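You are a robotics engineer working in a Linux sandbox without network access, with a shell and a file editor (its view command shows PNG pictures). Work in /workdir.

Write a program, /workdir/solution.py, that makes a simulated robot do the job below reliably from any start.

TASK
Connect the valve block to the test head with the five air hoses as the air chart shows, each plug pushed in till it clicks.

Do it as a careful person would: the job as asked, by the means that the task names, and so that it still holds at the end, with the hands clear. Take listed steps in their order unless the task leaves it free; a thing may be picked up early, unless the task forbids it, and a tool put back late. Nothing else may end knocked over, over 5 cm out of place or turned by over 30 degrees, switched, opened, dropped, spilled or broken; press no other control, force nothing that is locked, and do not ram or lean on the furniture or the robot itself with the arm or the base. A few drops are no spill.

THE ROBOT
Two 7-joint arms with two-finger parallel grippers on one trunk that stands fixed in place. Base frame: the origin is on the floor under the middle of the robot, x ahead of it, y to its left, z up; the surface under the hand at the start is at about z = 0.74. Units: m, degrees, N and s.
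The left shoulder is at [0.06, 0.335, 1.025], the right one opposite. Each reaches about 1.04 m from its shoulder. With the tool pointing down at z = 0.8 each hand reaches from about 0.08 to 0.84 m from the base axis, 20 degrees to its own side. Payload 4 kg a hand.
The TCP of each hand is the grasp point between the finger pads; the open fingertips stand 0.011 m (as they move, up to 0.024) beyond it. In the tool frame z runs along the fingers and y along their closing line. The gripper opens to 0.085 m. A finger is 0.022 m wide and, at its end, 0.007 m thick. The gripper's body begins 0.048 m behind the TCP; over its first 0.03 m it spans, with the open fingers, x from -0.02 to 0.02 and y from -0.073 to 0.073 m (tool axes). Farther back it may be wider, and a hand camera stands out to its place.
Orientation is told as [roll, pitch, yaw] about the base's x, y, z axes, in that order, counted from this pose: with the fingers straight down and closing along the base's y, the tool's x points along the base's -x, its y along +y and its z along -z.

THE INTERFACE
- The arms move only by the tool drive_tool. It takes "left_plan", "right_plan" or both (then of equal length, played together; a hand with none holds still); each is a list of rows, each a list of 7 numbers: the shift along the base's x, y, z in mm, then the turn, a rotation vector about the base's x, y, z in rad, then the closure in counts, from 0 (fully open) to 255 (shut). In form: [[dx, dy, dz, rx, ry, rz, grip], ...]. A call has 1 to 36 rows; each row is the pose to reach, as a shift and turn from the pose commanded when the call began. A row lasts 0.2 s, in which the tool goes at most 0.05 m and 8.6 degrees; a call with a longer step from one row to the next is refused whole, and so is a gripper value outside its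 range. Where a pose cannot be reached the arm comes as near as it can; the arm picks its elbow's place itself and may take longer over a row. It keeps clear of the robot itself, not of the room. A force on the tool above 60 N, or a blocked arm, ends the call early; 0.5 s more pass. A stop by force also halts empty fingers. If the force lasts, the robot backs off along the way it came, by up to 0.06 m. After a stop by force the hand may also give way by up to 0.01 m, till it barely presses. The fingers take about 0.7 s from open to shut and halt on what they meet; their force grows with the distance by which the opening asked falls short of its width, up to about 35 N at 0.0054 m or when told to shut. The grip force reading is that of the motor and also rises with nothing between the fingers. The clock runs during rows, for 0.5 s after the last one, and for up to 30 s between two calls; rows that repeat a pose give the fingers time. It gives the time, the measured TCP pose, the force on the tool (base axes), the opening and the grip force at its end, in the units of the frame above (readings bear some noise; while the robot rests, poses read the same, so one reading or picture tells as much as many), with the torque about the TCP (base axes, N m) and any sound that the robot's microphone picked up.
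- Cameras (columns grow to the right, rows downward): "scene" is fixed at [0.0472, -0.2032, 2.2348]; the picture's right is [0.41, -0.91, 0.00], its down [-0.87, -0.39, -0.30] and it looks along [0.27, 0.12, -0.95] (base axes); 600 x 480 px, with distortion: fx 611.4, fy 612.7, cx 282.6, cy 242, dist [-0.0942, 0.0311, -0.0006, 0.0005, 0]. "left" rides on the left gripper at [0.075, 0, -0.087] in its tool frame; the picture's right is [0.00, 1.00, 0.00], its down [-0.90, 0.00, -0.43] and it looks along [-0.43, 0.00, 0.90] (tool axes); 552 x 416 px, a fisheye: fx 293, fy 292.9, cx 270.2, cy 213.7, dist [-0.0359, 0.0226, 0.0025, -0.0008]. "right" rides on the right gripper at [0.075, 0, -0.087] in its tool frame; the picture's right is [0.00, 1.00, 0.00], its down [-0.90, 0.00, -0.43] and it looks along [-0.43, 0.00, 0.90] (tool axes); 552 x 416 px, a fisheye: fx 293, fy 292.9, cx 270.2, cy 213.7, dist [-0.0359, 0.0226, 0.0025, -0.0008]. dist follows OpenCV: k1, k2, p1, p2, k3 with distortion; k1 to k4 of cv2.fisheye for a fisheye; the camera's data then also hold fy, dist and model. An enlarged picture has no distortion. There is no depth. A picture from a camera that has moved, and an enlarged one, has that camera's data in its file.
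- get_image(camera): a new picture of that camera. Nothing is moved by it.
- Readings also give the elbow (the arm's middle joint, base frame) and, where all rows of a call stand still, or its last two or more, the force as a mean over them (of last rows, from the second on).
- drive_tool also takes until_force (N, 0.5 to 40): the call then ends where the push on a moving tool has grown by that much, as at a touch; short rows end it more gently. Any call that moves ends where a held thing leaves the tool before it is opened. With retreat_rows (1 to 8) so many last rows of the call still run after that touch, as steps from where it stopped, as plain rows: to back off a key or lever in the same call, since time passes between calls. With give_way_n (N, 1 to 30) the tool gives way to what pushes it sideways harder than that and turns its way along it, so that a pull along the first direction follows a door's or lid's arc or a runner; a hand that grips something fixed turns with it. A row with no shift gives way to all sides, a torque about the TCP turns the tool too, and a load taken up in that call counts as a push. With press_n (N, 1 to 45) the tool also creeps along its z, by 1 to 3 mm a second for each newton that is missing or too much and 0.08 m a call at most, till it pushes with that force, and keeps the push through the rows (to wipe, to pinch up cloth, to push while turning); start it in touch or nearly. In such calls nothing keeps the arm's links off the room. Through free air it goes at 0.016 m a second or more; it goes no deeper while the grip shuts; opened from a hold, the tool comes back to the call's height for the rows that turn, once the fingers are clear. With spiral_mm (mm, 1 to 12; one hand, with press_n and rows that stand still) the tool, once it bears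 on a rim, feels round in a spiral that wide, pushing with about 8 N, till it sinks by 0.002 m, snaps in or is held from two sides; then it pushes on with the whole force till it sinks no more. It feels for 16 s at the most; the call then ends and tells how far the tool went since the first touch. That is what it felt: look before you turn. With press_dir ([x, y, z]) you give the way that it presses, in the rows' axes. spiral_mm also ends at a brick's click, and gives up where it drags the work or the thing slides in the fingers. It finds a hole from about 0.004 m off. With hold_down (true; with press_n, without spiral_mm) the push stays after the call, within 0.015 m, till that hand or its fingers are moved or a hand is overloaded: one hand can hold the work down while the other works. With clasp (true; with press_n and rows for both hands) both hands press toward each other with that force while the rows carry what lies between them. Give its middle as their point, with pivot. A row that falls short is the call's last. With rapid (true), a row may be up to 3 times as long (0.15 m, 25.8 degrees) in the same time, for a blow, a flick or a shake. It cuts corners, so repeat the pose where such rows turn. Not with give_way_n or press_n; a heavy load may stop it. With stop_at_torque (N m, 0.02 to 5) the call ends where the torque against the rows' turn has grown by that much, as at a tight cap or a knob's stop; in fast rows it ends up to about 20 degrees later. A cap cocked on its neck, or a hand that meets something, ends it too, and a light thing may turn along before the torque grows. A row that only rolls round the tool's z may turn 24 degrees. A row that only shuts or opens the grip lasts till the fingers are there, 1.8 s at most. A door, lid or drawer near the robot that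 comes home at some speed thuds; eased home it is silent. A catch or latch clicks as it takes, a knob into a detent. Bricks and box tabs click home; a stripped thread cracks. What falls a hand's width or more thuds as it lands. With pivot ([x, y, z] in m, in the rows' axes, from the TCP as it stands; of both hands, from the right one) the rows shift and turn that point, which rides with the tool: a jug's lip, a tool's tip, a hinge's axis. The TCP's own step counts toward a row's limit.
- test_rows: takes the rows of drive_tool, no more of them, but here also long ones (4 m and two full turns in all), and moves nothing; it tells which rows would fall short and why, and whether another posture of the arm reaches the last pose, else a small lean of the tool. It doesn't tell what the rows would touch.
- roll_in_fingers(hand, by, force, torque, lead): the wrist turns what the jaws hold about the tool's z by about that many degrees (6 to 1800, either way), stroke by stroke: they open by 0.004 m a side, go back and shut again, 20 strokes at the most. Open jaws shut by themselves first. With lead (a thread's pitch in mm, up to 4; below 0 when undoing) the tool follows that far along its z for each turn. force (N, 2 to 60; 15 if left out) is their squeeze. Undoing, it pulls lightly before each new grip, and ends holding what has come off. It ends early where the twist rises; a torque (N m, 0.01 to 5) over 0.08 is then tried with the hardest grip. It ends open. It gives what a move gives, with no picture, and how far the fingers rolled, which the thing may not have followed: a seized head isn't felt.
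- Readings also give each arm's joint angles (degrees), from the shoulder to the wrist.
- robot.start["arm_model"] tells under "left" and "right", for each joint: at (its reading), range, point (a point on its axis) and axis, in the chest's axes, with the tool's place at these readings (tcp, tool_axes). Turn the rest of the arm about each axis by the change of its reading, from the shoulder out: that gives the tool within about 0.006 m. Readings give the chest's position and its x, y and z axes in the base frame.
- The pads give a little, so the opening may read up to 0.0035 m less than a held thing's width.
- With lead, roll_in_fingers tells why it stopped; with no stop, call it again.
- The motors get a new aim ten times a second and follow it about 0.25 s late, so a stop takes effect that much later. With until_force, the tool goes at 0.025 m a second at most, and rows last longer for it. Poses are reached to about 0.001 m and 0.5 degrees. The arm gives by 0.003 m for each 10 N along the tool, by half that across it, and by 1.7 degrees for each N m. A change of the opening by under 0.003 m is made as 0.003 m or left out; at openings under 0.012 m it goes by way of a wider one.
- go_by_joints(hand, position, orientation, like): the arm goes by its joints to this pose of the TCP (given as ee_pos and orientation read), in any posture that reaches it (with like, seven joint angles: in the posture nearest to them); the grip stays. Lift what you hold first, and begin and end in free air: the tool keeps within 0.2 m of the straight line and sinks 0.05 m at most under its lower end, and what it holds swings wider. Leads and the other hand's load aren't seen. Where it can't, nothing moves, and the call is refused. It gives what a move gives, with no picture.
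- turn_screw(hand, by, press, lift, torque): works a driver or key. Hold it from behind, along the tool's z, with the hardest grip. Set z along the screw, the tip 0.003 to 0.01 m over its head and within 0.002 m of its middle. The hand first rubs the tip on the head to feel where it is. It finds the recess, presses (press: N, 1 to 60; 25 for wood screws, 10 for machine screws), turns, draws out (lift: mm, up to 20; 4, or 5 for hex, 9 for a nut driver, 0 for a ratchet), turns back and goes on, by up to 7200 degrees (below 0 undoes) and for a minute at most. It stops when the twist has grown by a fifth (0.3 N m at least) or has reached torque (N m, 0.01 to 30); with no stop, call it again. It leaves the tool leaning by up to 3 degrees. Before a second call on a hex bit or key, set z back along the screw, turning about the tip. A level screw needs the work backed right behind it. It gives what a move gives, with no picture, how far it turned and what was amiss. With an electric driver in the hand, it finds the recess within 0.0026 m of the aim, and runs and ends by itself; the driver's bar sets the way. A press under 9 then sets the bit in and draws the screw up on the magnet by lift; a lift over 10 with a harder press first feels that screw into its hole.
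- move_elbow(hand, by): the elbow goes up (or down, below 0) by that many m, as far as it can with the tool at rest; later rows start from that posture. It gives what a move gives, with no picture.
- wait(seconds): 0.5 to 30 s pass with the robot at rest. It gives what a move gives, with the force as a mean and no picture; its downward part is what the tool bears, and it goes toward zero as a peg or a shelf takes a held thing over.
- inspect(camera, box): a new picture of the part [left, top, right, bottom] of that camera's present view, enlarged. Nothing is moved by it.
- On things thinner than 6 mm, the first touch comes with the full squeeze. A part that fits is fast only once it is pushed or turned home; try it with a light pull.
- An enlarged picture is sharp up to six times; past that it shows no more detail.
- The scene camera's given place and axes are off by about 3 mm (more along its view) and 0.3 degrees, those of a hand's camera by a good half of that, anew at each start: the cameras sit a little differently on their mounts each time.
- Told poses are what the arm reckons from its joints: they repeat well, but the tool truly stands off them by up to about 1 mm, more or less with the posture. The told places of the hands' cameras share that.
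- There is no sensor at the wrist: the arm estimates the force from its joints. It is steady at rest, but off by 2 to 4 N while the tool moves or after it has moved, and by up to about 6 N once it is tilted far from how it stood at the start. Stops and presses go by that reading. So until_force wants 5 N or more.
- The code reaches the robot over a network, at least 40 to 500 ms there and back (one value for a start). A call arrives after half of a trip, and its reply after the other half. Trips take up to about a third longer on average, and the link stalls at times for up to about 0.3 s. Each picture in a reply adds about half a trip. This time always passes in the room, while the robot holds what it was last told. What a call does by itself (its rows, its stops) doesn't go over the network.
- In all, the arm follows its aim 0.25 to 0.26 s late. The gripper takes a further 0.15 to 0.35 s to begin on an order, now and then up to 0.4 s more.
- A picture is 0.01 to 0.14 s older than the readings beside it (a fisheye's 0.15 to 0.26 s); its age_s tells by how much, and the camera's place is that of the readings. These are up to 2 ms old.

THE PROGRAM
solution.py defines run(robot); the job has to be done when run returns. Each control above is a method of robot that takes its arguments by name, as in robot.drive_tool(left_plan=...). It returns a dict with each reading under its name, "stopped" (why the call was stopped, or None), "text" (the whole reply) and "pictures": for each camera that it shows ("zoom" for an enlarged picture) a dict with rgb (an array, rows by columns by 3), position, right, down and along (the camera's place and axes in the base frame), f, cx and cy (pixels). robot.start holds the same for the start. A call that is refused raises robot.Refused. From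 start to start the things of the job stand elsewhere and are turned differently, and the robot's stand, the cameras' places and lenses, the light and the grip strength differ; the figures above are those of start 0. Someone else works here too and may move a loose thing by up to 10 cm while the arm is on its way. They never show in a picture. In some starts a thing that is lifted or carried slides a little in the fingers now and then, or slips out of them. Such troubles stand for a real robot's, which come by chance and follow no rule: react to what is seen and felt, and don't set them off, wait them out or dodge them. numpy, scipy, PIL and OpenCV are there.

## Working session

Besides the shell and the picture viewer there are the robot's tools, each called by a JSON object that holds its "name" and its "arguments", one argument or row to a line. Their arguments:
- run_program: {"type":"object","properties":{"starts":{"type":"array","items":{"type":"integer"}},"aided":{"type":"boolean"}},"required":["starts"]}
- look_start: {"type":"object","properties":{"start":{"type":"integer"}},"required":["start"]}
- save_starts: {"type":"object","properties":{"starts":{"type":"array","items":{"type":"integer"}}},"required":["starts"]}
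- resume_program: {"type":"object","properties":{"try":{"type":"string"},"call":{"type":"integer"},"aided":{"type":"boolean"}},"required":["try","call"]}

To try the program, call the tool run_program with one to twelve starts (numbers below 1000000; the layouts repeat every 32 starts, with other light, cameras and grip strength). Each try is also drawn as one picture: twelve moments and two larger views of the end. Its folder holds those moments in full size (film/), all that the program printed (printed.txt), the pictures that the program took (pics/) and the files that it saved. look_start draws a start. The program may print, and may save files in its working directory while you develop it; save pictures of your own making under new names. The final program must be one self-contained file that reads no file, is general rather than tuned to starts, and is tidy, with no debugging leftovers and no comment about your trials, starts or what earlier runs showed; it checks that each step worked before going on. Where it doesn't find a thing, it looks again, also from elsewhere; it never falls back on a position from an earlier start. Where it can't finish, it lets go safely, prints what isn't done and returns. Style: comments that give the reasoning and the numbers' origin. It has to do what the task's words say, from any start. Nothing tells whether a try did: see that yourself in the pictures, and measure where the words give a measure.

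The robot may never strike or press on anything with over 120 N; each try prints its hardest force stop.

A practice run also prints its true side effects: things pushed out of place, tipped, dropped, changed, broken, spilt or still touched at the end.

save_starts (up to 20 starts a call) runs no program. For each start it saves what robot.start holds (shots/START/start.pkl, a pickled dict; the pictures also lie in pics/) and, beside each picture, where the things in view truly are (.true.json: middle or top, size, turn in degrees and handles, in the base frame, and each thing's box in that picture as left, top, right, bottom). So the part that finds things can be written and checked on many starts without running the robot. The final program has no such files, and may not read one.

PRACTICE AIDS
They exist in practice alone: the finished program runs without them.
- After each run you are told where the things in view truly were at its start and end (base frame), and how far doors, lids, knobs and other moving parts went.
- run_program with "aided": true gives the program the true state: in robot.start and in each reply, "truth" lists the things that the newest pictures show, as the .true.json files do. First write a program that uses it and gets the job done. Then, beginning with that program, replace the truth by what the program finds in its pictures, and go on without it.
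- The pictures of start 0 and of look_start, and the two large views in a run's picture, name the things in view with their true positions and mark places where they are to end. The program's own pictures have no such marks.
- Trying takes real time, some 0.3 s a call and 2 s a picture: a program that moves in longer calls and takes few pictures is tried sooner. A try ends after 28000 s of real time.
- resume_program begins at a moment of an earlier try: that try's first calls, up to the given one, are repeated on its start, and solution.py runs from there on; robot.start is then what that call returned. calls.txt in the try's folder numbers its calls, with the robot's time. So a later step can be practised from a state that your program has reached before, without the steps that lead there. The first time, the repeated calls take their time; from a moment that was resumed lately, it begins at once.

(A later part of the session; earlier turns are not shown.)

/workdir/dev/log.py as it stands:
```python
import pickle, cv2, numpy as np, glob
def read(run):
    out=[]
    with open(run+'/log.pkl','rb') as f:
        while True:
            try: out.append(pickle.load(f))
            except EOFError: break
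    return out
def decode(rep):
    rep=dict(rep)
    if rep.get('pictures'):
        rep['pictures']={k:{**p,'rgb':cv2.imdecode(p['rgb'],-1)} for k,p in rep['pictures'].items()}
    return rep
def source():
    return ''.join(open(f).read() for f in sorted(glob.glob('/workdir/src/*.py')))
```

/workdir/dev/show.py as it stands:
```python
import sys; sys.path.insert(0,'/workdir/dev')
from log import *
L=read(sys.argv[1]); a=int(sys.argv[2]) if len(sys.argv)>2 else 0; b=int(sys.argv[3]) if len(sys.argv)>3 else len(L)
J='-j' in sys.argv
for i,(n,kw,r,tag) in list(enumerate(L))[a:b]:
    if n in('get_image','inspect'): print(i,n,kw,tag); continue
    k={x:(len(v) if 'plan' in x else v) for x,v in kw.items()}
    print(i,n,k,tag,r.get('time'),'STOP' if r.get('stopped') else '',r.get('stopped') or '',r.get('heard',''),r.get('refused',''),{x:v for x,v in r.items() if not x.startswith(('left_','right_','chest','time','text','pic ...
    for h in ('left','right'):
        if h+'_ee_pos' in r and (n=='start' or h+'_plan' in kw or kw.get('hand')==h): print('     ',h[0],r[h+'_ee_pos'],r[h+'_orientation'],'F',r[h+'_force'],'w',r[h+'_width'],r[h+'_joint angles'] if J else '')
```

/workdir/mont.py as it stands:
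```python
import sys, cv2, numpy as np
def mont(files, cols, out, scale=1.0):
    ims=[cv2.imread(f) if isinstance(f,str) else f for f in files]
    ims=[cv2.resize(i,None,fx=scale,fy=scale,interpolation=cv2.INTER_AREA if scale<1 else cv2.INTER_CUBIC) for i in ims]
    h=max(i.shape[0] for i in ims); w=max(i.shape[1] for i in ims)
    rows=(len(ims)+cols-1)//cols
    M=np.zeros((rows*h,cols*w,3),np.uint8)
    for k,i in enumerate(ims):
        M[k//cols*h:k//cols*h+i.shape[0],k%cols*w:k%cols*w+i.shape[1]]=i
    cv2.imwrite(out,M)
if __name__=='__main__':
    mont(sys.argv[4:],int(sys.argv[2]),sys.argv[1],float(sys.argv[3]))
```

{"name": "run_program", "arguments": {
  "starts": [160,224,235,240,241,253,225,226],
  "aided": true
}}

```text
start 160: the program ran to its end; ended at 602 s after 245 calls; force stops 0; side effects: none; picture: runs/053_start160/film.png
truly, at the start (base frame, m): blue air hose middle [0.312, -0.117, 0.744]; blue hose plug middle [0.282, 0.167, 0.748], turned -174.0 degrees; blue hose plug middle [0.343, -0.4, 0.748], turned 6.0 degrees; red air hose middle [0.388, 0.078, 0.744]; red hose plug middle [0.441, 0.358, 0.748], turned 169.0 degrees; red hose plug middle [0.334, -0.202, 0.749], turned -11.0 degrees; green air hose middle [0.332, -0.01, 0.744]; green hose plug middle [0.313, 0.274, 0.748], turned -176.0 degrees; green hose plug middle [0.351, -0.294, 0.748], turned 4.0 degrees; yellow air hose middle [0.487, 0.019, 0.744]; yellow hose plug middle [0.484, 0.303, 0.748], turned -173.0 degrees; yellow hose plug middle [0.483, -0.265, 0.748], turned 1.0 degrees; white air hose middle [0.479, -0.084, 0.746]; white hose plug middle [0.431, 0.197, 0.749], turned 15.0 degrees; white hose plug middle [0.503, -0.367, 0.749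], turned 178.0 degrees; air chart middle [0.78, 0.261, 0.873], turned -86.0 degrees
truly, at the end (base frame, m): blue air hose middle [0.378, -0.015, 0.769]; blue hose plug middle [0.52, 0.08, 0.792], turned 90.0 degrees; blue hose plug middle [0.52, -0.108, 0.792], turned 90.0 degrees; red air hose middle [0.39, 0.004, 0.768]; red hose plug middle [0.52, 0.152, 0.792], turned 90.0 degrees; red hose plug middle [0.52, -0.144, 0.792], turned 90.0 degrees; green air hose middle [0.378, -0.082, 0.77]; green hose plug middle [0.52, 0.008, 0.792], turned 90.0 degrees; green hose plug middle [0.52, -0.18, 0.792], turned 90.0 degrees; yellow air hose middle [0.396, -0.049, 0.77]; yellow hose plug middle [0.52, 0.116, 0.792], turned -90.0 degrees; yellow hose plug middle [0.52, -0.216, 0.792], turned -90.0 degrees; white air hose middle [0.39, -0.104, 0.766]; white hose plug middle [0.52, 0.044, 0.792], turned -89.0 degrees; white hose plug middle [0.52, -0.252, 0.792], turned -91.0 degrees
Trying again: stopped in row 2 (left hand): the force on the tool changed by as much as was asked; the commanded pose now lies on the row's line, as far along as the tool got
Trying again: the left fingers shut on 18.5 mm
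All five hoses are connected as the chart shows.
cpu 91.5

start 224: the program ran to its end; ended at 619 s after 275 calls; force stops 0; side effects: none; picture: runs/053_start224/film.png
truly, at the start (base frame, m): blue air hose middle [0.312, -0.117, 0.744]; blue hose plug middle [0.282, 0.167, 0.748], turned -174.0 degrees; blue hose plug middle [0.343, -0.4, 0.748], turned 6.0 degrees; red air hose middle [0.388, 0.078, 0.744]; red hose plug middle [0.441, 0.358, 0.748], turned 169.0 degrees; red hose plug middle [0.334, -0.202, 0.749], turned -11.0 degrees; green air hose middle [0.332, -0.01, 0.744]; green hose plug middle [0.313, 0.274, 0.748], turned -176.0 degrees; green hose plug middle [0.351, -0.294, 0.748], turned 4.0 degrees; yellow air hose middle [0.487, 0.019, 0.744]; yellow hose plug middle [0.484, 0.303, 0.748], turned -173.0 degrees; yellow hose plug middle [0.483, -0.265, 0.748], turned 1.0 degrees; white air hose middle [0.479, -0.084, 0.746]; white hose plug middle [0.431, 0.197, 0.749], turned 15.0 degrees; white hose plug middle [0.503, -0.367, 0.749], turned 178.0 degrees
truly, at the end (base frame, m): blue air hose middle [0.378, -0.011, 0.769]; blue hose plug middle [0.52, 0.08, 0.792], turned 90.0 degrees; blue hose plug middle [0.52, -0.108, 0.792], turned 90.0 degrees; red air hose middle [0.39, 0.005, 0.766]; red hose plug middle [0.52, 0.152, 0.792], turned 90.0 degrees; red hose plug middle [0.52, -0.144, 0.792], turned 90.0 degrees; green air hose middle [0.378, -0.086, 0.767]; green hose plug middle [0.52, 0.008, 0.792], turned 89.0 degrees; green hose plug middle [0.52, -0.18, 0.792], turned 90.0 degrees; yellow air hose middle [0.398, -0.054, 0.767]; yellow hose plug middle [0.52, 0.116, 0.792], turned 90.0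 degrees; yellow hose plug middle [0.52, -0.216, 0.792], turned 90.0 degrees; white air hose middle [0.397, -0.097, 0.763]; white hose plug middle [0.52, 0.044, 0.792], turned 91.0 degrees; white hose plug middle [0.52, -0.252, 0.792], turned 90.0 degrees
Trying again: stopped in row 1 (left hand): the force on the tool changed by as much as was asked; the commanded pose now lies on the row's line, as far along as the tool got
Trying again: the left fingers shut on 9.7 mm
All five hoses are connected as the chart shows.
cpu 95.4

start 235: the program ran to its end; ended at 345 s after 157 calls; force stops 0; side effects: none; picture: runs/053_start235/film.png
truly, at the start (base frame, m): blue air hose middle [0.372, -0.19, 0.746]; blue hose plug middle [0.526, 0.027, 0.749], turned 122.0 degrees; blue hose plug middle [0.333, -0.462, 0.748], turned 1.0 degrees; red air hose middle [0.337, -0.061, 0.744]; red hose plug middle [0.309, 0.222, 0.748], turned -180.0 degrees; red hose plug middle [0.367, -0.345, 0.748], turned 4.0 degrees; green air hose middle [0.384, -0.174, 0.744]; green hose plug middle [0.395, 0.111, 0.748], turned 178.0 degrees; green hose plug middle [0.372, -0.459, 0.748], turned -2.0 degrees; yellow air hose middle [0.545, -0.077, 0.744]; yellow hose plug middle [0.571, 0.207, 0.748], turned 175.0 degrees; yellow hose plug middle [0.523, -0.361, 0.748], turned -4.0 degrees; white air hose middle [0.524, -0.174, 0.744]; white hose plug middle [0.549, 0.11, 0.748], turned 176.0 degrees; white hose plug middle [0.499, -0.458, 0.748], turned -4.0 degrees
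truly, at the end (base frame, m): blue air hose middle [0.434, -0.145, 0.766]; blue hose plug middle [0.57, -0.02, 0.792], turned 90.0 degrees; blue hose plug middle [0.57, -0.208, 0.792], turned 91.0 degrees; red air hose middle [0.438, -0.095, 0.774]; red hose plug middle [0.57, 0.052, 0.792], turned 90.0 degrees; red hose plug middle [0.57, -0.244, 0.792], turned 90.0 degrees; green air hose middle [0.428, -0.186, 0.769]; green hose plug middle [0.57, -0.092, 0.792], turned 90.0 degrees; green hose plug middle [0.57, -0.28, 0.792], turned 90.0 degrees; yellow air hose middle [0.447, -0.15, 0.765]; yellow hose plug middle [0.57, 0.016, 0.792], turned 90.0 degrees; yellow hose plug middle [0.57, -0.316, 0.792], turned 90.0 degrees; white air hose middle [0.443, -0.19, 0.766]; white hose plug middle [0.57, -0.056, 0.792], turned 90.0 degrees; white hose plug middle [0.57, -0.352, 0.792], turned 90.0 degrees; air chart middle [0.795, 0.203, 0.873], turned -71.0 degrees
All five hoses are connected as the chart shows.
cpu 25.6

start 240: the program ran to its end; ended at 580 s after 224 calls; force stops 0; side effects: none; picture: runs/053_start240/film.png
truly, at the start (base frame, m): blue air hose middle [0.363, -0.122, 0.744]; blue hose plug middle [0.348, 0.163, 0.748], turned -177.0 degrees; blue hose plug middle [0.378, -0.406, 0.748], turned 3.0 degrees; red air hose middle [0.384, -0.057, 0.744]; red hose plug middle [0.358, 0.227, 0.748], turned -175.0 degrees; red hose plug middle [0.41, -0.34, 0.748], turned 5.0 degrees; green air hose middle [0.506, -0.229, 0.748]; green hose plug middle [0.438, 0.046, 0.748], turned -162.0 degrees; green hose plug middle [0.585, -0.501, 0.748], turned 19.0 degrees; yellow air hose middle [0.478, -0.087, 0.745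]; yellow hose plug middle [0.463, 0.195, 0.748], turned 175.0 degrees; yellow hose plug middle [0.523, -0.366, 0.748], turned 7.0 degrees; white air hose middle [0.503, -0.161, 0.746]; white hose plug middle [0.553, 0.119, 0.748], turned 178.0 degrees; white hose plug middle [0.443, -0.439, 0.748], turned -9.0 degrees; air chart middle [0.853, 0.188, 0.873], turned -85.0 degrees
truly, at the end (base frame, m): blue air hose middle [0.478, -0.113, 0.769]; blue hose plug middle [0.62, -0.02, 0.792], turned 90.0 degrees; blue hose plug middle [0.62, -0.208, 0.792], turned 90.0 degrees; red air hose middle [0.49, -0.097, 0.768]; red hose plug middle [0.62, 0.052, 0.792], turned 90.0 degrees; red hose plug middle [0.62, -0.244, 0.792], turned 90.0 degrees; green air hose middle [0.492, -0.22, 0.768]; green hose plug middle [0.62, -0.092, 0.792], turned 90.0 degrees; green hose plug middle [0.62, -0.28, 0.792], turned 90.0 degrees; yellow air hose middle [0.501, -0.164, 0.769]; yellow hose plug middle [0.62, 0.016, 0.792], turned 89.0 degrees; yellow hose plug middle [0.62, -0.316, 0.792], turned 90.0 degrees; white air hose middle [0.491, -0.202, 0.766]; white hose plug middle [0.62, -0.056, 0.792], turned 90.0 degrees; white hose plug middle [0.62, -0.352, 0.792], turned 91.0 degrees; air chart middle [0.853, 0.188, 0.873], turned -85.0 degrees
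All five hoses are connected as the chart shows.
cpu 86.4

start 241: the program ran to its end; ended at 443 s after 200 calls; force stops 0; side effects: none; picture: runs/053_start241/film.png
truly, at the start (base frame, m): blue air hose middle [0.417, -0.196, 0.749]; blue hose plug middle [0.627, -0.033, 0.748], turned 110.0 degrees; blue hose plug middle [0.342, -0.445, 0.748], turned 8.0 degrees; red air hose middle [0.269, -0.041, 0.744]; red hose plug middle [0.29, 0.243, 0.748], turned 175.0 degrees; red hose plug middle [0.254, -0.326, 0.748], turned -4.0 degrees; green air hose middle [0.33, 0.033, 0.744]; green hose plug middle [0.315, 0.318, 0.748], turned -178.0 degrees; green hose plug middle [0.364, -0.249, 0.748], turned 12.0 degrees; yellow air hose middle [0.418, 0.037, 0.744]; yellow hose plug middle [0.367, 0.317, 0.748], turned -170.0 degrees; yellow hose plug middle [0.468, -0.244, 0.748], turned 10.0 degrees; white air hose middle [0.483, -0.103, 0.744]; white hose plug middle [0.471, 0.182, 0.748], turned -178.0 degrees; white hose plug middle [0.495, -0.388, 0.748], turned 2.0 degrees
truly, at the end (base frame, m): blue air hose middle [0.384, -0.044, 0.766]; blue hose plug middle [0.52, 0.08, 0.792], turned 90.0 degrees; blue hose plug middle [0.52, -0.108, 0.792], turned 91.0 degrees; red air hose middle [0.388, 0.005, 0.772]; red hose plug middle [0.52, 0.152, 0.792], turned 90.0 degrees; red hose plug middle [0.52, -0.144, 0.792], turned 90.0 degrees; green air hose middle [0.378, -0.088, 0.767]; green hose plug middle [0.52, 0.008, 0.792], turned 90.0 degrees; green hose plug middle [0.52, -0.18, 0.792], turned 90.0 degrees; yellow air hose middle [0.397, -0.051, 0.765]; yellow hose plug middle [0.52, 0.116, 0.792], turned 90.0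 degrees; yellow hose plug middle [0.52, -0.216, 0.792], turned 90.0 degrees; white air hose middle [0.393, -0.089, 0.765]; white hose plug middle [0.52, 0.044, 0.792], turned 90.0 degrees; white hose plug middle [0.52, -0.252, 0.792], turned 90.0 degrees
All five hoses are connected as the chart shows.
cpu 50.8

start 253: the program ran to its end; ended at 482 s after 225 calls; force stops 0; side effects: none; picture: runs/053_start253/film.png
truly, at the start (base frame, m): blue air hose middle [0.342, -0.018, 0.744]; blue hose plug middle [0.346, 0.267, 0.748], turned 179.0 degrees; blue hose plug middle [0.338, -0.303, 0.748], turned -1.0 degrees; red air hose middle [0.402, -0.179, 0.744]; red hose plug middle [0.367, 0.104, 0.748], turned -173.0 degrees; red hose plug middle [0.438, -0.462, 0.748], turned 7.0 degrees; green air hose middle [0.465, 0.016, 0.746]; green hose plug middle [0.47, 0.296, 0.748], turned 169.0 degrees; green hose plug middle [0.54, -0.253, 0.748], turned 26.0 degrees; yellow air hose middle [0.561, -0.096, 0.744]; yellow hose plug middle [0.54, 0.188, 0.748], turned -176.0 degrees; yellow hose plug middle [0.582, -0.381, 0.748], turned 4.0 degrees; white air hose middle [0.522, -0.164, 0.744]; white hose plug middle [0.49, 0.117, 0.748], turned -166.0 degrees; white hose plug middle [0.532, -0.449, 0.748], turned 5.0 degrees; air chart middle [0.823, 0.196, 0.873], turned -78.0 degrees
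truly, at the end (base frame, m): blue air hose middle [0.428, -0.06, 0.769]; blue hose plug middle [0.57, 0.03, 0.792], turned 90.0 degrees; blue hose plug middle [0.57, -0.158, 0.792], turned 90.0 degrees; red air hose middle [0.438, -0.044, 0.775]; red hose plug middle [0.57, 0.102, 0.792], turned 90.0 degrees; red hose plug middle [0.57, -0.194, 0.792], turned 90.0 degrees; green air hose middle [0.429, -0.133, 0.77]; green hose plug middle [0.57, -0.042, 0.792], turned -90.0 degrees; green hose plug middle [0.57, -0.23, 0.792], turned -90.0 degrees; yellow air hose middle [0.446, -0.1, 0.769]; yellow hose plug middle [0.57, 0.066, 0.792], turned 90.0 degrees; yellow hose plug middle [0.57, -0.266, 0.792], turned 90.0 degrees; white air hose middle [0.441, -0.152, 0.765]; white hose plug middle [0.57, -0.006, 0.792], turned 90.0 degrees; white hose plug middle [0.57, -0.302, 0.792], turned 90.0 degrees; air chart middle [0.823, 0.196, 0.873], turned -78.0 degrees
All five hoses are connected as the chart shows.
cpu 48.2

start 225: the program ran to its end; ended at 375 s after 172 calls; force stops 0; side effects: none; picture: runs/053_start225/film.png
truly, at the start (base frame, m): blue air hose middle [0.311, 0.066, 0.744]; blue hose plug middle [0.297, 0.351, 0.748], turned -177.0 degrees; blue hose plug middle [0.326, -0.219, 0.748], turned 3.0 degrees; red air hose middle [0.36, -0.03, 0.744]; red hose plug middle [0.348, 0.254, 0.748], turned -178.0 degrees; red hose plug middle [0.372, -0.315, 0.748], turned 2.0 degrees; green air hose middle [0.448, 0.084, 0.744]; green hose plug middle [0.485, 0.366, 0.748], turned 173.0 degrees; green hose plug middle [0.411, -0.199, 0.748], turned -7.0 degrees; yellow air hose middle [0.531, 0.07, 0.746]; yellow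 hose plug middle [0.53, 0.352, 0.748], turned 168.0 degrees; yellow hose plug middle [0.563, -0.212, 0.748], turned 3.0 degrees; white air hose middle [0.525, 0.078, 0.744]; white hose plug middle [0.598, 0.352, 0.748], turned 170.0 degrees; white hose plug middle [0.486, -0.2, 0.748], turned 6.0 degrees
truly, at the end (base frame, m): blue air hose middle [0.428, 0.038, 0.769]; blue hose plug middle [0.57, 0.13, 0.792], turned 90.0 degrees; blue hose plug middle [0.57, -0.058, 0.792], turned 90.0 degrees; red air hose middle [0.439, 0.054, 0.768]; red hose plug middle [0.57, 0.202, 0.792], turned 90.0 degrees; red hose plug middle [0.57, -0.094, 0.792], turned 90.0 degrees; green air hose middle [0.429, -0.037, 0.764]; green hose plug middle [0.57, 0.058, 0.792], turned 90.0 degrees; green hose plug middle [0.57, -0.13, 0.792], turned 90.0 degrees; yellow air hose middle [0.447, -0.001, 0.764]; yellow hose plug middle [0.57, 0.166, 0.792], turned 90.0 degrees; yellow hose plug middle [0.57, -0.166, 0.792], turned 90.0 degrees; white air hose middle [0.439, -0.053, 0.77]; white hose plug middle [0.57, 0.094, 0.792], turned 90.0 degrees; white hose plug middle [0.57, -0.202, 0.792], turned 90.0 degrees; air chart middle [0.778, 0.34, 0.873], turned -81.0 degrees
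All five hoses are connected as the chart shows.
cpu 28.8

start 226: the program ran to its end; ended at 446 s after 201 calls; force stops 0; side effects: none; picture: runs/053_start226/film.png
truly, at the start (base frame, m): blue air hose middle [0.365, -0.106, 0.744]; blue hose plug middle [0.365, 0.179, 0.748], turned 180.0 degrees; blue hose plug middle [0.364, -0.391, 0.748], turned 0.0 degrees; red air hose middle [0.515, -0.025, 0.744]; red hose plug middle [0.516, 0.26, 0.748], turned -177.0 degrees; red hose plug middle [0.516, -0.31, 0.748], turned 0.0 degrees; green air hose middle [0.455, -0.172, 0.744]; green hose plug middle [0.458, 0.113, 0.748], turned 179.0 degrees; green hose plug middle [0.453, -0.457, 0.748], turned -1.0 degrees; yellow air hose middle [0.55, -0.104, 0.745]; yellow hose plug middle [0.484, 0.172, 0.748], turned -158.0 degrees; yellow hose plug middle [0.596, -0.385, 0.748], turned 9.0 degrees; white air hose middle [0.606, -0.171, 0.744]; white hose plug middle [0.576, 0.112, 0.748], turned -174.0 degrees; white hose plug middle [0.636, -0.455, 0.748], turned 6.0 degrees
truly, at the end (base frame, m): blue air hose middle [0.478, -0.061, 0.771]; blue hose plug middle [0.62, 0.03, 0.792], turned 90.0 degrees; blue hose plug middle [0.62, -0.158, 0.792], turned 90.0 degrees; red air hose middle [0.494, -0.054, 0.772]; red hose plug middle [0.62, 0.102, 0.792], turned -90.0 degrees; red hose plug middle [0.62, -0.194, 0.792], turned -90.0 degrees; green air hose middle [0.48, -0.14, 0.768]; green hose plug middle [0.62, -0.042, 0.792], turned 90.0 degrees; green hose plug middle [0.62, -0.23, 0.792], turned 90.0 degrees; yellow air hose middle [0.496, -0.102, 0.764]; yellow hose plug middle [0.62, 0.066, 0.792], turned 90.0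 degrees; yellow hose plug middle [0.62, -0.266, 0.792], turned 89.0 degrees; white air hose middle [0.495, -0.132, 0.767]; white hose plug middle [0.62, -0.006, 0.792], turned 90.0 degrees; white hose plug middle [0.62, -0.302, 0.792], turned 90.0 degrees; air chart middle [0.844, 0.229, 0.873], turned -85.0 degrees
All five hoses are connected as the chart shows.
cpu 58.7
```

```bash
cd /workdir && cp -r src src_v9 && for r in 053_start160 053_start224 053_start240; do echo == $r; grep -E "round|PRINT" runs/$r/notes.txt | cut -c1-150; done; python mont.py view/m.png 3 0.75 runs/053_start224/map_*.png
```

```text
== 053_start160
[19] round blue [] 3.1 shift yellow left g1.33 at [0.488 0.251] yaw 91 by [ 0.001 -0.06 ] turn 12 o17 lift 25 cost 0.00
[30] round yellow [] 3.78 shift white left g1.22 at [ 0.488 -0.049] yaw 92 by [-0.112 -0.083] turn 0 o17 lift 25 cost 0.00
[41] round yellow [] 3.16 shift red right g0.88 at [ 0.337 -0.189] yaw 255 by [-0.056 -0.021] turn -12 o24 lift 25 cost 0.42
[55] round yellow [] 2.81 shift white left g1.10 at [ 0.377 -0.13 ] yaw 97 by [-0.015  0.037] turn -8 o17 lift 25 cost 0.10
[66] round yellow [] 0.806 shift yellow left g-0.09 at [0.433 0.182] yaw 75 by [-0.039  0.01 ] turn 8 o24 lift 25 cost 0.10
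[72] PRINT Trying again: stopped in row 2 (left hand): the force on the tool changed by as much as was asked; the commanded pose now lies on the row's
[77] round blue [] 1.21 shift yellow left g0.47 at [0.394 0.192] yaw 82 by [-0.04   0.005] turn 8 o24 lift 25 cost 0.47
[81] PRINT Trying again: the left fingers shut on 18.5 mm
[86] round red [] 1.85 shift white left g0.71 at [ 0.369 -0.106] yaw 105 by [ 0.08  -0.138] turn -32 o17 lift 25 cost 0.23
[97] round red [] 1.91 shift yellow left g0.72 at [ 0.396 -0.004] yaw 127 by [0.064 0.048] turn -16 o17 lift 25 cost 0.38
[108] round white [] 0.00634 None
[132] round yellow [] 0.0064 None
[156] round red [] 0.0064 None
[184] round blue [] 0.00643 None
[208] round green [] 0 None
[245] PRINT All five hoses are connected as the chart shows.
[245] PRINT cpu 91.5
== 053_start224
[17] round blue [] 3.05 shift yellow left g1.39 at [0.49 0.25] yaw 91 by [ 0.001 -0.06 ] turn 12 o17 lift 25 cost 0.00
[23] PRINT Trying again: stopped in row 1 (left hand): the force on the tool changed by as much as was asked; the commanded pose now lies on the row's
[34] round yellow [] 3.58 shift red right g1.00 at [ 0.344 -0.152] yaw -101 by [-0.035 -0.072] turn -16 o17 lift 25 cost 0.13
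[53] round green [] 2.93 shift green right g0.37 at [ 0.265 -0.349] yaw 248 by [ 0.021 -0.034] turn -8 o24 lift 25 cost 0.00
[74] round yellow [] 2.52 shift white left g0.43 at [ 0.481 -0.047] yaw 90 by [-0.09  -0.156] turn 0 o17 lift 25 cost 0.97
[78] PRINT Trying again: the left fingers shut on 9.7 mm
[83] round yellow [] 2.55 shift white left g0.54 at [ 0.476 -0.053] yaw 96 by [-0.135 -0.119] turn -36 o17 lift 25 cost 0.82
[94] round red [] 1.81 shift yellow left g0.62 at [ 0.44  -0.029] yaw 84 by [-0.035 -0.019] turn 8 o17 lift 25 cost 0.10
[105] round green [] 1.18 shift white left g0.28 at [ 0.348 -0.206] yaw 108 by [-0.011  0.017] turn -4 o17 lift 25 cost 0.33
[116] round white [] 0.136 None
[140] round red [] 2.55 shift yellow right g2.00 at [ 0.352 -0.164] yaw -76 by [ 0.009 -0.039] turn 8 o17 lift 25 cost 0.23
[153] round red [] 0.8 shift red left g0.32 at [0.441 0.268] yaw 75 by [-0.057 -0.057] turn 0 o24 lift 25 cost 0.10
[164] round yellow [] 0 None
[192] round red [] 0 None
[218] round green [] 0 None
[242] round blue [] 0 None
[275] PRINT All five hoses are connected as the chart shows.
[275] PRINT cpu 95.4
== 053_start240
[19] round red [] 1.21 shift green right g0.65 at [ 0.505 -0.244] yaw -82 by [0.03  0.074] turn 0 o17 lift 25 cost 0.00
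[30] round red [] 1.62 shift yellow right g0.77 at [ 0.54  -0.281] yaw 270 by [-0.057 -0.213] turn -44 o24 lift 25 cost 0.30
[44] round white [] 2.5 shift green right g1.79 at [ 0.535 -0.418] yaw -73 by [0.031 0.136] turn 0 o17 lift 25 cost 0.11
[58] round white [] 1.08 None
[82] round yellow [] 1.6 shift blue right g0.76 at [ 0.366 -0.163] yaw -90 by [-0.016 -0.058] turn 0 o17 lift 25 cost 0.00
[93] round yellow [] 0.8 shift yellow left g-0.04 at [0.48  0.035] yaw 79 by [ 0.039 -0.008] turn 0 o17 lift 25 cost 0.10
[104] round yellow [] 1.13 shift yellow left g0.04 at [0.523 0.038] yaw 74 by [-0.077  0.022] turn 16 o17 lift 25 cost 0.20
[115] round yellow [] 0.408 None
[141] round green ['green'] 1 None
[167] round red [] 0 None
[191] round blue [] 0 None
[224] PRINT All five hoses are connected as the chart shows.
[224] PRINT cpu 86.4
```

View /workdir/view/m.png

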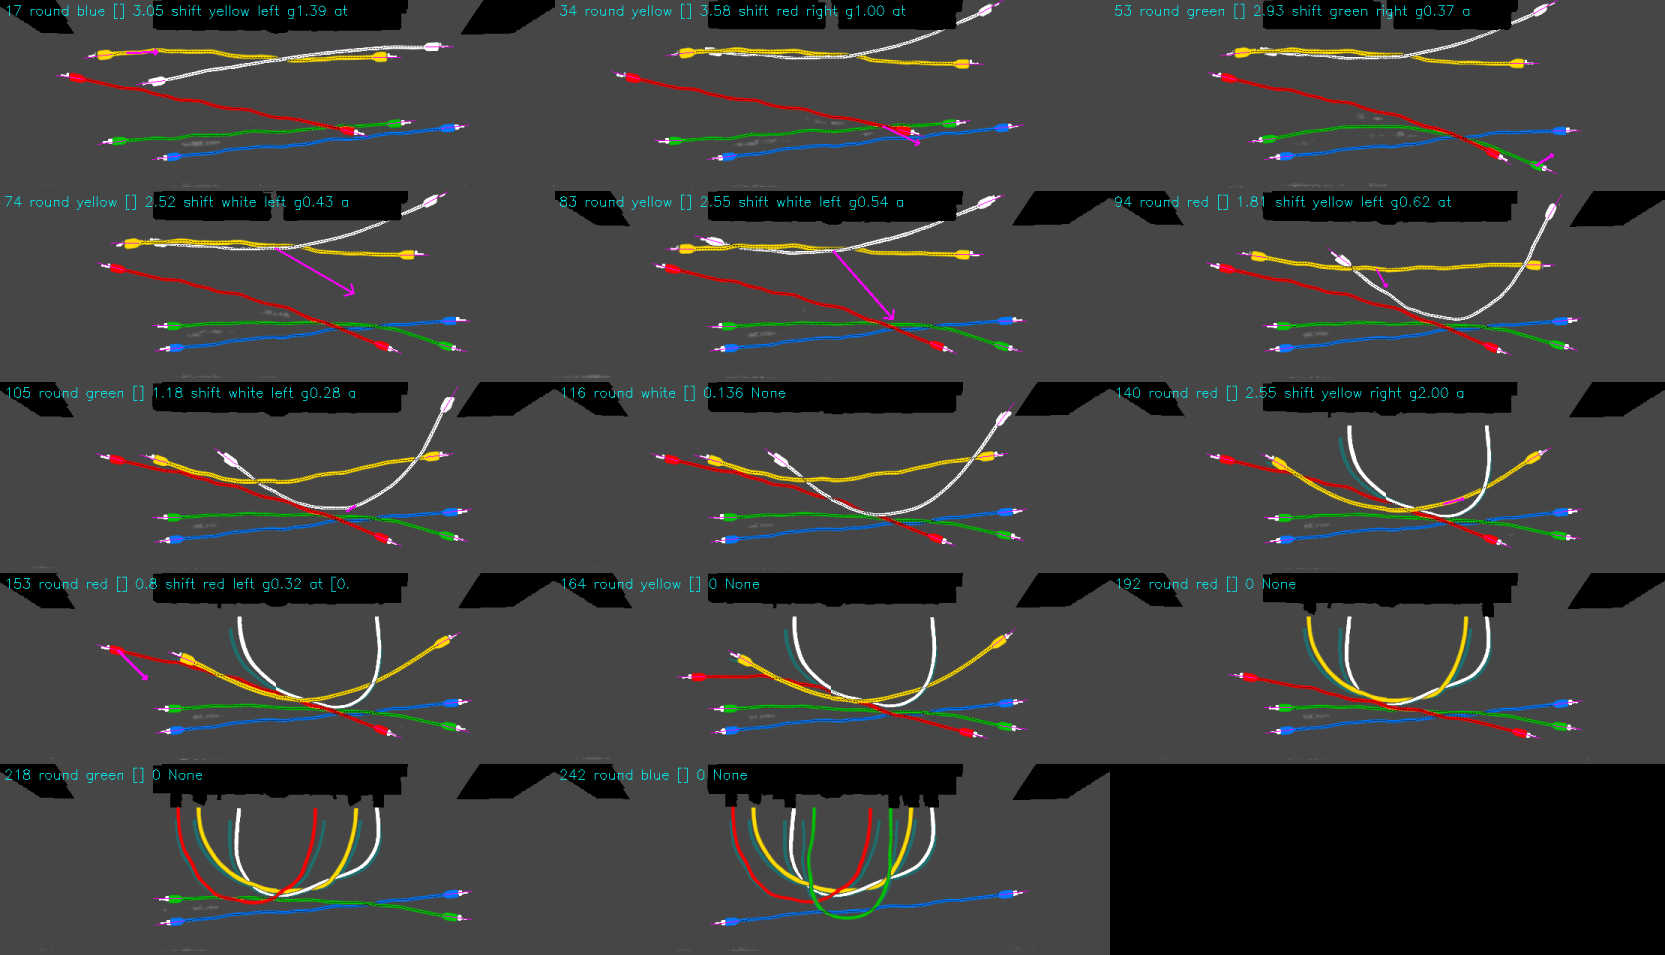

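```bash
cd /workdir && cat t28.py; python t28.py 053_start224 15 34 white yellow | cut -c1-220; python dev/show.py runs/053_start224 17 28 | cut -c1-160;  python t28.py 053_start160 17 30 white yellow | cut -c1-220
```

```text
import sys; sys.path.insert(0,'dev')
from log import *
L=read(sys.argv[1]); a,b=int(sys.argv[2]),int(sys.argv[3]); cs=sys.argv[4:]
for i in range(a,b):
    n,kw,r,_=L[i]
    T=[t for t in r.get('truth',[]) if t['name'].split()[0] in cs]
    print(i,n,r.get('time',''),r.get('left_ee_pos',''),r.get('right_ee_pos',''),r.get('heard',''),' | '.join('%s %s'%(t['name'][0]+t['name'][-4:],t['centre']) for t in T))
17 get_image {'camera': 'right'} 
18 drive_tool {'left_plan': 16, 'right_plan': 16}  30.4     {"left joints allow a turn about the tool's z of": [160.0, -310.0], "right joints allow a turn about
      l [0.4905, 0.2496, 0.8881] [0.0, 0.2, 90.9] F [0.1, -0.7, 0.2] w 0.0851 
      r [0.3583, -0.5002, 1.0398] [0.2, 0.2, -0.2] F [-0.5, -0.3, -0.4] w 0.0851 
19 drive_tool {'left_plan': 8}  32.6     {"left joints allow a turn about the tool's z of": [150.0, -310.0]}
      l [0.49, 0.2494, 0.7892] [-0.1, 0.2, 90.6] F [-0.5, 0.4, -0.1] w 0.0163 
20 drive_tool {'left_plan': 7, 'until_force': 10}  34.6     {"left joints allow a turn about the tool's z of": [150.0, -310.0]}
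      l [0.4908, 0.2494, 0.7641] [0.0, -0.3, 90.6] F [0.7, 0.5, 0.4] w 0.0163 
21 drive_tool {'left_plan': 2}  36.0     {"left joints allow a turn about the tool's z of": [150.0, -310.0]}
      l [0.4904, 0.2499, 0.7642] [0.0, -0.3, 90.6] F [1.3, 0.4, -0.1] w 0.0051 
22 drive_tool {'left_plan': 6, 'until_force': 8}  40.2     {"left joints allow a turn about the tool's z of": [170.0, -290.0]}
      l [0.4908, 0.1903, 0.7887] [0.0, -0.3, 102.8] F [-0.3, 1.6, -1.7] w 0.0051 
23 drive_tool {'left_plan': 2, 'until_force': 8}  41.5 STOP stopped in row 1 (left hand): the force on the tool changed by as much as was asked; the commanded p
      l [0.4917, 0.1898, 0.7804] [0.0, -0.3, 102.8] F [-0.9, 0.5, 0.6] w 0.0051 
24 drive_tool {'left_plan': 2, 'right_plan': 2}  43.7     {"left joints allow a turn about the tool's z of": [170.0, -290.0], "right joints allow a turn about t
      l [0.4918, 0.1898, 0.7804] [0.0, -0.3, 102.8] F [-0.7, 0.0, 0.1] w 0.0239 
      r [0.3583, -0.5002, 1.0398] [0.2, 0.1, -0.3] F [-0.5, -0.3, -0.1] w 0.0243 
25 drive_tool {'left_plan': 4}  45.1     {"left joints allow a turn about the tool's z of": [170.0, -290.0]}
      l [0.4909, 0.1896, 0.8899] [-0.1, -0.3, 102.8] F [0.9, 0.1, -1.5] w 0.0239 
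26 drive_tool {'left_plan': 15, 'right_plan': 15}  48.7     {"left joints allow a turn about the tool's z of": [30.0, -330.0], "right joints allow a turn about 
      l [0.3798, 0.18, 1.0405] [-0.1, -0.1, -0.3] F [0.9, -0.5, -1.1] w 0.0851 
      r [0.3794, -0.2805, 1.0402] [-0.1, 0.2, 0.0] F [-0.2, -1.7, 0.3] w 0.0847 
27 get_image {'camera': 'left'} Traceback (most recent call last):
  File "/workdir/t28.py", line 3, in <module>
    L=read(sys.argv[1]); a,b=int(sys.argv[2]),int(sys.argv[3]); cs=sys.argv[4:]
  File "/workdir/dev/log.py", line 4, in read
    with open(run+'/log.pkl','rb') as f:
         ~~~~^^^^^^^^^^^^^^^^^^^^^
FileNotFoundError: [Errno 2] No such file or directory: '053_start224/log.pkl'
Traceback (most recent call last):
  File "/workdir/t28.py", line 3, in <module>
    L=read(sys.argv[1]); a,b=int(sys.argv[2]),int(sys.argv[3]); cs=sys.argv[4:]
  File "/workdir/dev/log.py", line 4, in read
    with open(run+'/log.pkl','rb') as f:
         ~~~~^^^^^^^^^^^^^^^^^^^^^
FileNotFoundError: [Errno 2] No such file or directory: '053_start160/log.pkl'
```

```bash
cd /workdir && python t28.py runs/053_start224 15 34 white yellow | cut -c1-260;  python t28.py runs/053_start160 17 31 white yellow | cut -c1-260
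```

```text
15 drive_tool 15.1 [0.3785, 0.18, 1.041] [0.3794, -0.2802, 1.0404]  yhose [0.487, 0.019, 0.744] | yplug [0.484, 0.303, 0.748] | yplug [0.483, -0.265, 0.748] | whose [0.479, -0.084, 0.746] | wplug [0.431, 0.197, 0.749] | wplug [0.503, -0.367, 0.749]
16 get_image     yhose [0.487, 0.019, 0.744] | yplug [0.484, 0.303, 0.748] | yplug [0.483, -0.265, 0.748] | whose [0.479, -0.084, 0.746] | wplug [0.431, 0.197, 0.749] | wplug [0.503, -0.367, 0.749]
17 get_image     yhose [0.487, 0.019, 0.744] | yplug [0.484, 0.303, 0.748] | yplug [0.483, -0.265, 0.748] | whose [0.479, -0.084, 0.746] | wplug [0.431, 0.197, 0.749] | wplug [0.503, -0.367, 0.749]
18 drive_tool 30.4 [0.4905, 0.2496, 0.8881] [0.3583, -0.5002, 1.0398]  yhose [0.487, 0.019, 0.744] | yplug [0.484, 0.303, 0.748] | yplug [0.483, -0.265, 0.748] | whose [0.479, -0.084, 0.746] | wplug [0.431, 0.197, 0.749] | wplug [0.503, -0.367, 0.749]
19 drive_tool 32.6 [0.49, 0.2494, 0.7892] [0.3583, -0.5003, 1.0398]  yhose [0.487, 0.019, 0.744] | yplug [0.484, 0.303, 0.748] | yplug [0.483, -0.265, 0.748] | whose [0.479, -0.084, 0.746] | wplug [0.431, 0.197, 0.749] | wplug [0.503, -0.367, 0.749]
20 drive_tool 34.6 [0.4908, 0.2494, 0.7641] [0.3583, -0.5002, 1.0398]  yhose [0.487, 0.019, 0.744] | yplug [0.484, 0.303, 0.748] | yplug [0.483, -0.265, 0.748] | whose [0.479, -0.084, 0.746] | wplug [0.431, 0.197, 0.749] | wplug [0.503, -0.367, 0.749]
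21 drive_tool 36.0 [0.4904, 0.2499, 0.7642] [0.3583, -0.5002, 1.0398]  yhose [0.487, 0.019, 0.744] | yplug [0.49, 0.304, 0.748] | yplug [0.483, -0.265, 0.748] | whose [0.479, -0.084, 0.746] | wplug [0.431, 0.197, 0.749] | wplug [0.503, -0.367, 0.749]
22 drive_tool 40.2 [0.4908, 0.1903, 0.7887] [0.3583, -0.5002, 1.0398]  yhose [0.491, -0.035, 0.75] | yplug [0.479, 0.243, 0.77] | yplug [0.471, -0.317, 0.748] | whose [0.503, -0.09, 0.746] | wplug [0.494, 0.191, 0.749] | wplug [0.581, -0.36, 0.748]
23 drive_tool 41.5 [0.4917, 0.1898, 0.7804] [0.3583, -0.5002, 1.0398]  yhose [0.491, -0.037, 0.748] | yplug [0.48, 0.242, 0.762] | yplug [0.471, -0.319, 0.748] | whose [0.503, -0.09, 0.746] | wplug [0.493, 0.191, 0.748] | wplug [0.58, -0.361, 0.748]
24 drive_tool 43.7 [0.4918, 0.1898, 0.7804] [0.3583, -0.5002, 1.0398]  yhose [0.484, -0.035, 0.748] | yplug [0.487, 0.249, 0.75] | yplug [0.469, -0.319, 0.748] | whose [0.503, -0.09, 0.747] | wplug [0.492, 0.192, 0.748] | wplug [0.579, -0.361, 0.748]
25 drive_tool 45.1 [0.4909, 0.1896, 0.8899] [0.3583, -0.5002, 1.0398]  yhose [0.484, -0.035, 0.748] | yplug [0.487, 0.249, 0.75] | yplug [0.469, -0.319, 0.748] | whose [0.503, -0.09, 0.747] | wplug [0.492, 0.192, 0.748] | wplug [0.579, -0.361, 0.748]
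26 drive_tool 48.7 [0.3798, 0.18, 1.0405] [0.3794, -0.2805, 1.0402]  yhose [0.484, -0.035, 0.748] | yplug [0.487, 0.249, 0.75] | yplug [0.469, -0.319, 0.748] | whose [0.503, -0.09, 0.747] | wplug [0.492, 0.192, 0.748] | wplug [0.579, -0.361, 0.748]
27 get_image     yhose [0.484, -0.035, 0.748] | yplug [0.487, 0.249, 0.75] | yplug [0.469, -0.319, 0.748] | whose [0.503, -0.09, 0.747] | wplug [0.492, 0.192, 0.748] | wplug [0.579, -0.361, 0.748]
28 get_image     yhose [0.484, -0.035, 0.748] | yplug [0.487, 0.249, 0.75] | yplug [0.469, -0.319, 0.748] | whose [0.503, -0.09, 0.747] | wplug [0.492, 0.192, 0.748] | wplug [0.579, -0.361, 0.748]
29 drive_tool 53.0 [0.4492, 0.0594, 1.04] [0.4489, -0.1594, 1.0403]  yhose [0.484, -0.035, 0.748] | yplug [0.487, 0.249, 0.75] | yplug [0.469, -0.319, 0.748] | whose [0.503, -0.09, 0.747] | wplug [0.492, 0.192, 0.748] | wplug [0.579, -0.361, 0.748]
30 get_image     yhose [0.484, -0.035, 0.748] | yplug [0.487, 0.249, 0.75] | yplug [0.469, -0.319, 0.748] | whose [0.503, -0.09, 0.747] | wplug [0.492, 0.192, 0.748] | wplug [0.579, -0.361, 0.748]
31 get_image     yhose [0.484, -0.035, 0.748] | yplug [0.487, 0.249, 0.75] | yplug [0.469, -0.319, 0.748] | whose [0.503, -0.09, 0.747] | wplug [0.492, 0.192, 0.748] | wplug [0.579, -0.361, 0.748]
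32 drive_tool 59.8 [0.3289, 0.3202, 1.0396] [0.3293, -0.4208, 1.0399]  yhose [0.484, -0.035, 0.748] | yplug [0.487, 0.249, 0.75] | yplug [0.469, -0.319, 0.748] | whose [0.503, -0.09, 0.747] | wplug [0.492, 0.192, 0.748] | wplug [0.579, -0.361, 0.748]
33 get_image     yhose [0.484, -0.035, 0.748] | yplug [0.487, 0.249, 0.75] | yplug [0.469, -0.319, 0.748] | whose [0.503, -0.09, 0.747] | wplug [0.492, 0.192, 0.748] | wplug [0.579, -0.361, 0.748]
17 drive_tool 19.7 [0.3803, 0.181, 1.0398] [0.3802, -0.2801, 1.0403]  yhose [0.487, 0.019, 0.744] | yplug [0.484, 0.303, 0.748] | yplug [0.483, -0.265, 0.748] | whose [0.479, -0.084, 0.746] | wplug [0.431, 0.197, 0.749] | wplug [0.503, -0.367, 0.749]
18 get_image     yhose [0.487, 0.019, 0.744] | yplug [0.484, 0.303, 0.748] | yplug [0.483, -0.265, 0.748] | whose [0.479, -0.084, 0.746] | wplug [0.431, 0.197, 0.749] | wplug [0.503, -0.367, 0.749]
19 get_image     yhose [0.487, 0.019, 0.744] | yplug [0.484, 0.303, 0.748] | yplug [0.483, -0.265, 0.748] | whose [0.479, -0.084, 0.746] | wplug [0.431, 0.197, 0.749] | wplug [0.503, -0.367, 0.749]
20 drive_tool 35.2 [0.4883, 0.25, 0.8879] [0.3604, -0.4985, 1.0402]  yhose [0.487, 0.019, 0.744] | yplug [0.484, 0.303, 0.748] | yplug [0.483, -0.265, 0.748] | whose [0.479, -0.084, 0.746] | wplug [0.431, 0.197, 0.749] | wplug [0.503, -0.367, 0.749]
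21 drive_tool 37.4 [0.4874, 0.2505, 0.7882] [0.3604, -0.4985, 1.0402]  yhose [0.487, 0.019, 0.744] | yplug [0.484, 0.303, 0.748] | yplug [0.483, -0.265, 0.748] | whose [0.479, -0.084, 0.746] | wplug [0.431, 0.197, 0.749] | wplug [0.503, -0.367, 0.749]
22 drive_tool 39.3 [0.4886, 0.2506, 0.7646] [0.3604, -0.4985, 1.0402]  yhose [0.487, 0.019, 0.744] | yplug [0.484, 0.303, 0.748] | yplug [0.483, -0.265, 0.748] | whose [0.479, -0.084, 0.746] | wplug [0.431, 0.197, 0.749] | wplug [0.503, -0.367, 0.749]
23 drive_tool 40.8 [0.4881, 0.2504, 0.7645] [0.3603, -0.4985, 1.0403]  yhose [0.486, 0.019, 0.744] | yplug [0.487, 0.304, 0.748] | yplug [0.483, -0.265, 0.748] | whose [0.479, -0.084, 0.746] | wplug [0.431, 0.197, 0.749] | wplug [0.503, -0.367, 0.749]
24 drive_tool 45.1 [0.49, 0.1908, 0.7885] [0.3604, -0.4985, 1.0402]  yhose [0.492, -0.035, 0.75] | yplug [0.478, 0.243, 0.77] | yplug [0.473, -0.316, 0.748] | whose [0.508, -0.094, 0.746] | wplug [0.523, 0.184, 0.749] | wplug [0.585, -0.361, 0.749]
25 drive_tool 46.8 [0.4883, 0.1903, 0.7698] [0.3604, -0.4985, 1.0402]  yhose [0.49, -0.038, 0.746] | yplug [0.477, 0.242, 0.751] | yplug [0.47, -0.32, 0.748] | whose [0.509, -0.095, 0.746] | wplug [0.513, 0.185, 0.751] | wplug [0.579, -0.366, 0.749]
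26 drive_tool 48.5 [0.4884, 0.1903, 0.77] [0.3604, -0.4985, 1.0402]  yhose [0.489, -0.037, 0.747] | yplug [0.481, 0.245, 0.749] | yplug [0.47, -0.32, 0.748] | whose [0.509, -0.094, 0.746] | wplug [0.52, 0.185, 0.749] | wplug [0.583, -0.364, 0.749]
27 drive_tool 50.0 [0.4887, 0.1906, 0.8899] [0.3604, -0.4985, 1.0402]  yhose [0.487, -0.037, 0.746] | yplug [0.483, 0.246, 0.748] | yplug [0.467, -0.321, 0.748] | whose [0.508, -0.094, 0.746] | wplug [0.508, 0.187, 0.751] | wplug [0.577, -0.367, 0.749]
28 drive_tool 53.7 [0.38, 0.1801, 1.0392] [0.3806, -0.2797, 1.0409]  yhose [0.488, -0.037, 0.746] | yplug [0.484, 0.247, 0.748] | yplug [0.467, -0.321, 0.748] | whose [0.509, -0.094, 0.746] | wplug [0.509, 0.187, 0.751] | wplug [0.578, -0.367, 0.749]
29 get_image     yhose [0.488, -0.037, 0.746] | yplug [0.484, 0.247, 0.748] | yplug [0.467, -0.321, 0.748] | whose [0.509, -0.094, 0.746] | wplug [0.509, 0.187, 0.751] | wplug [0.578, -0.367, 0.749]
30 get_image     yhose [0.488, -0.037, 0.746] | yplug [0.484, 0.247, 0.748] | yplug [0.467, -0.321, 0.748] | whose [0.509, -0.094, 0.746] | wplug [0.509, 0.187, 0.751] | wplug [0.578, -0.367, 0.749]
```

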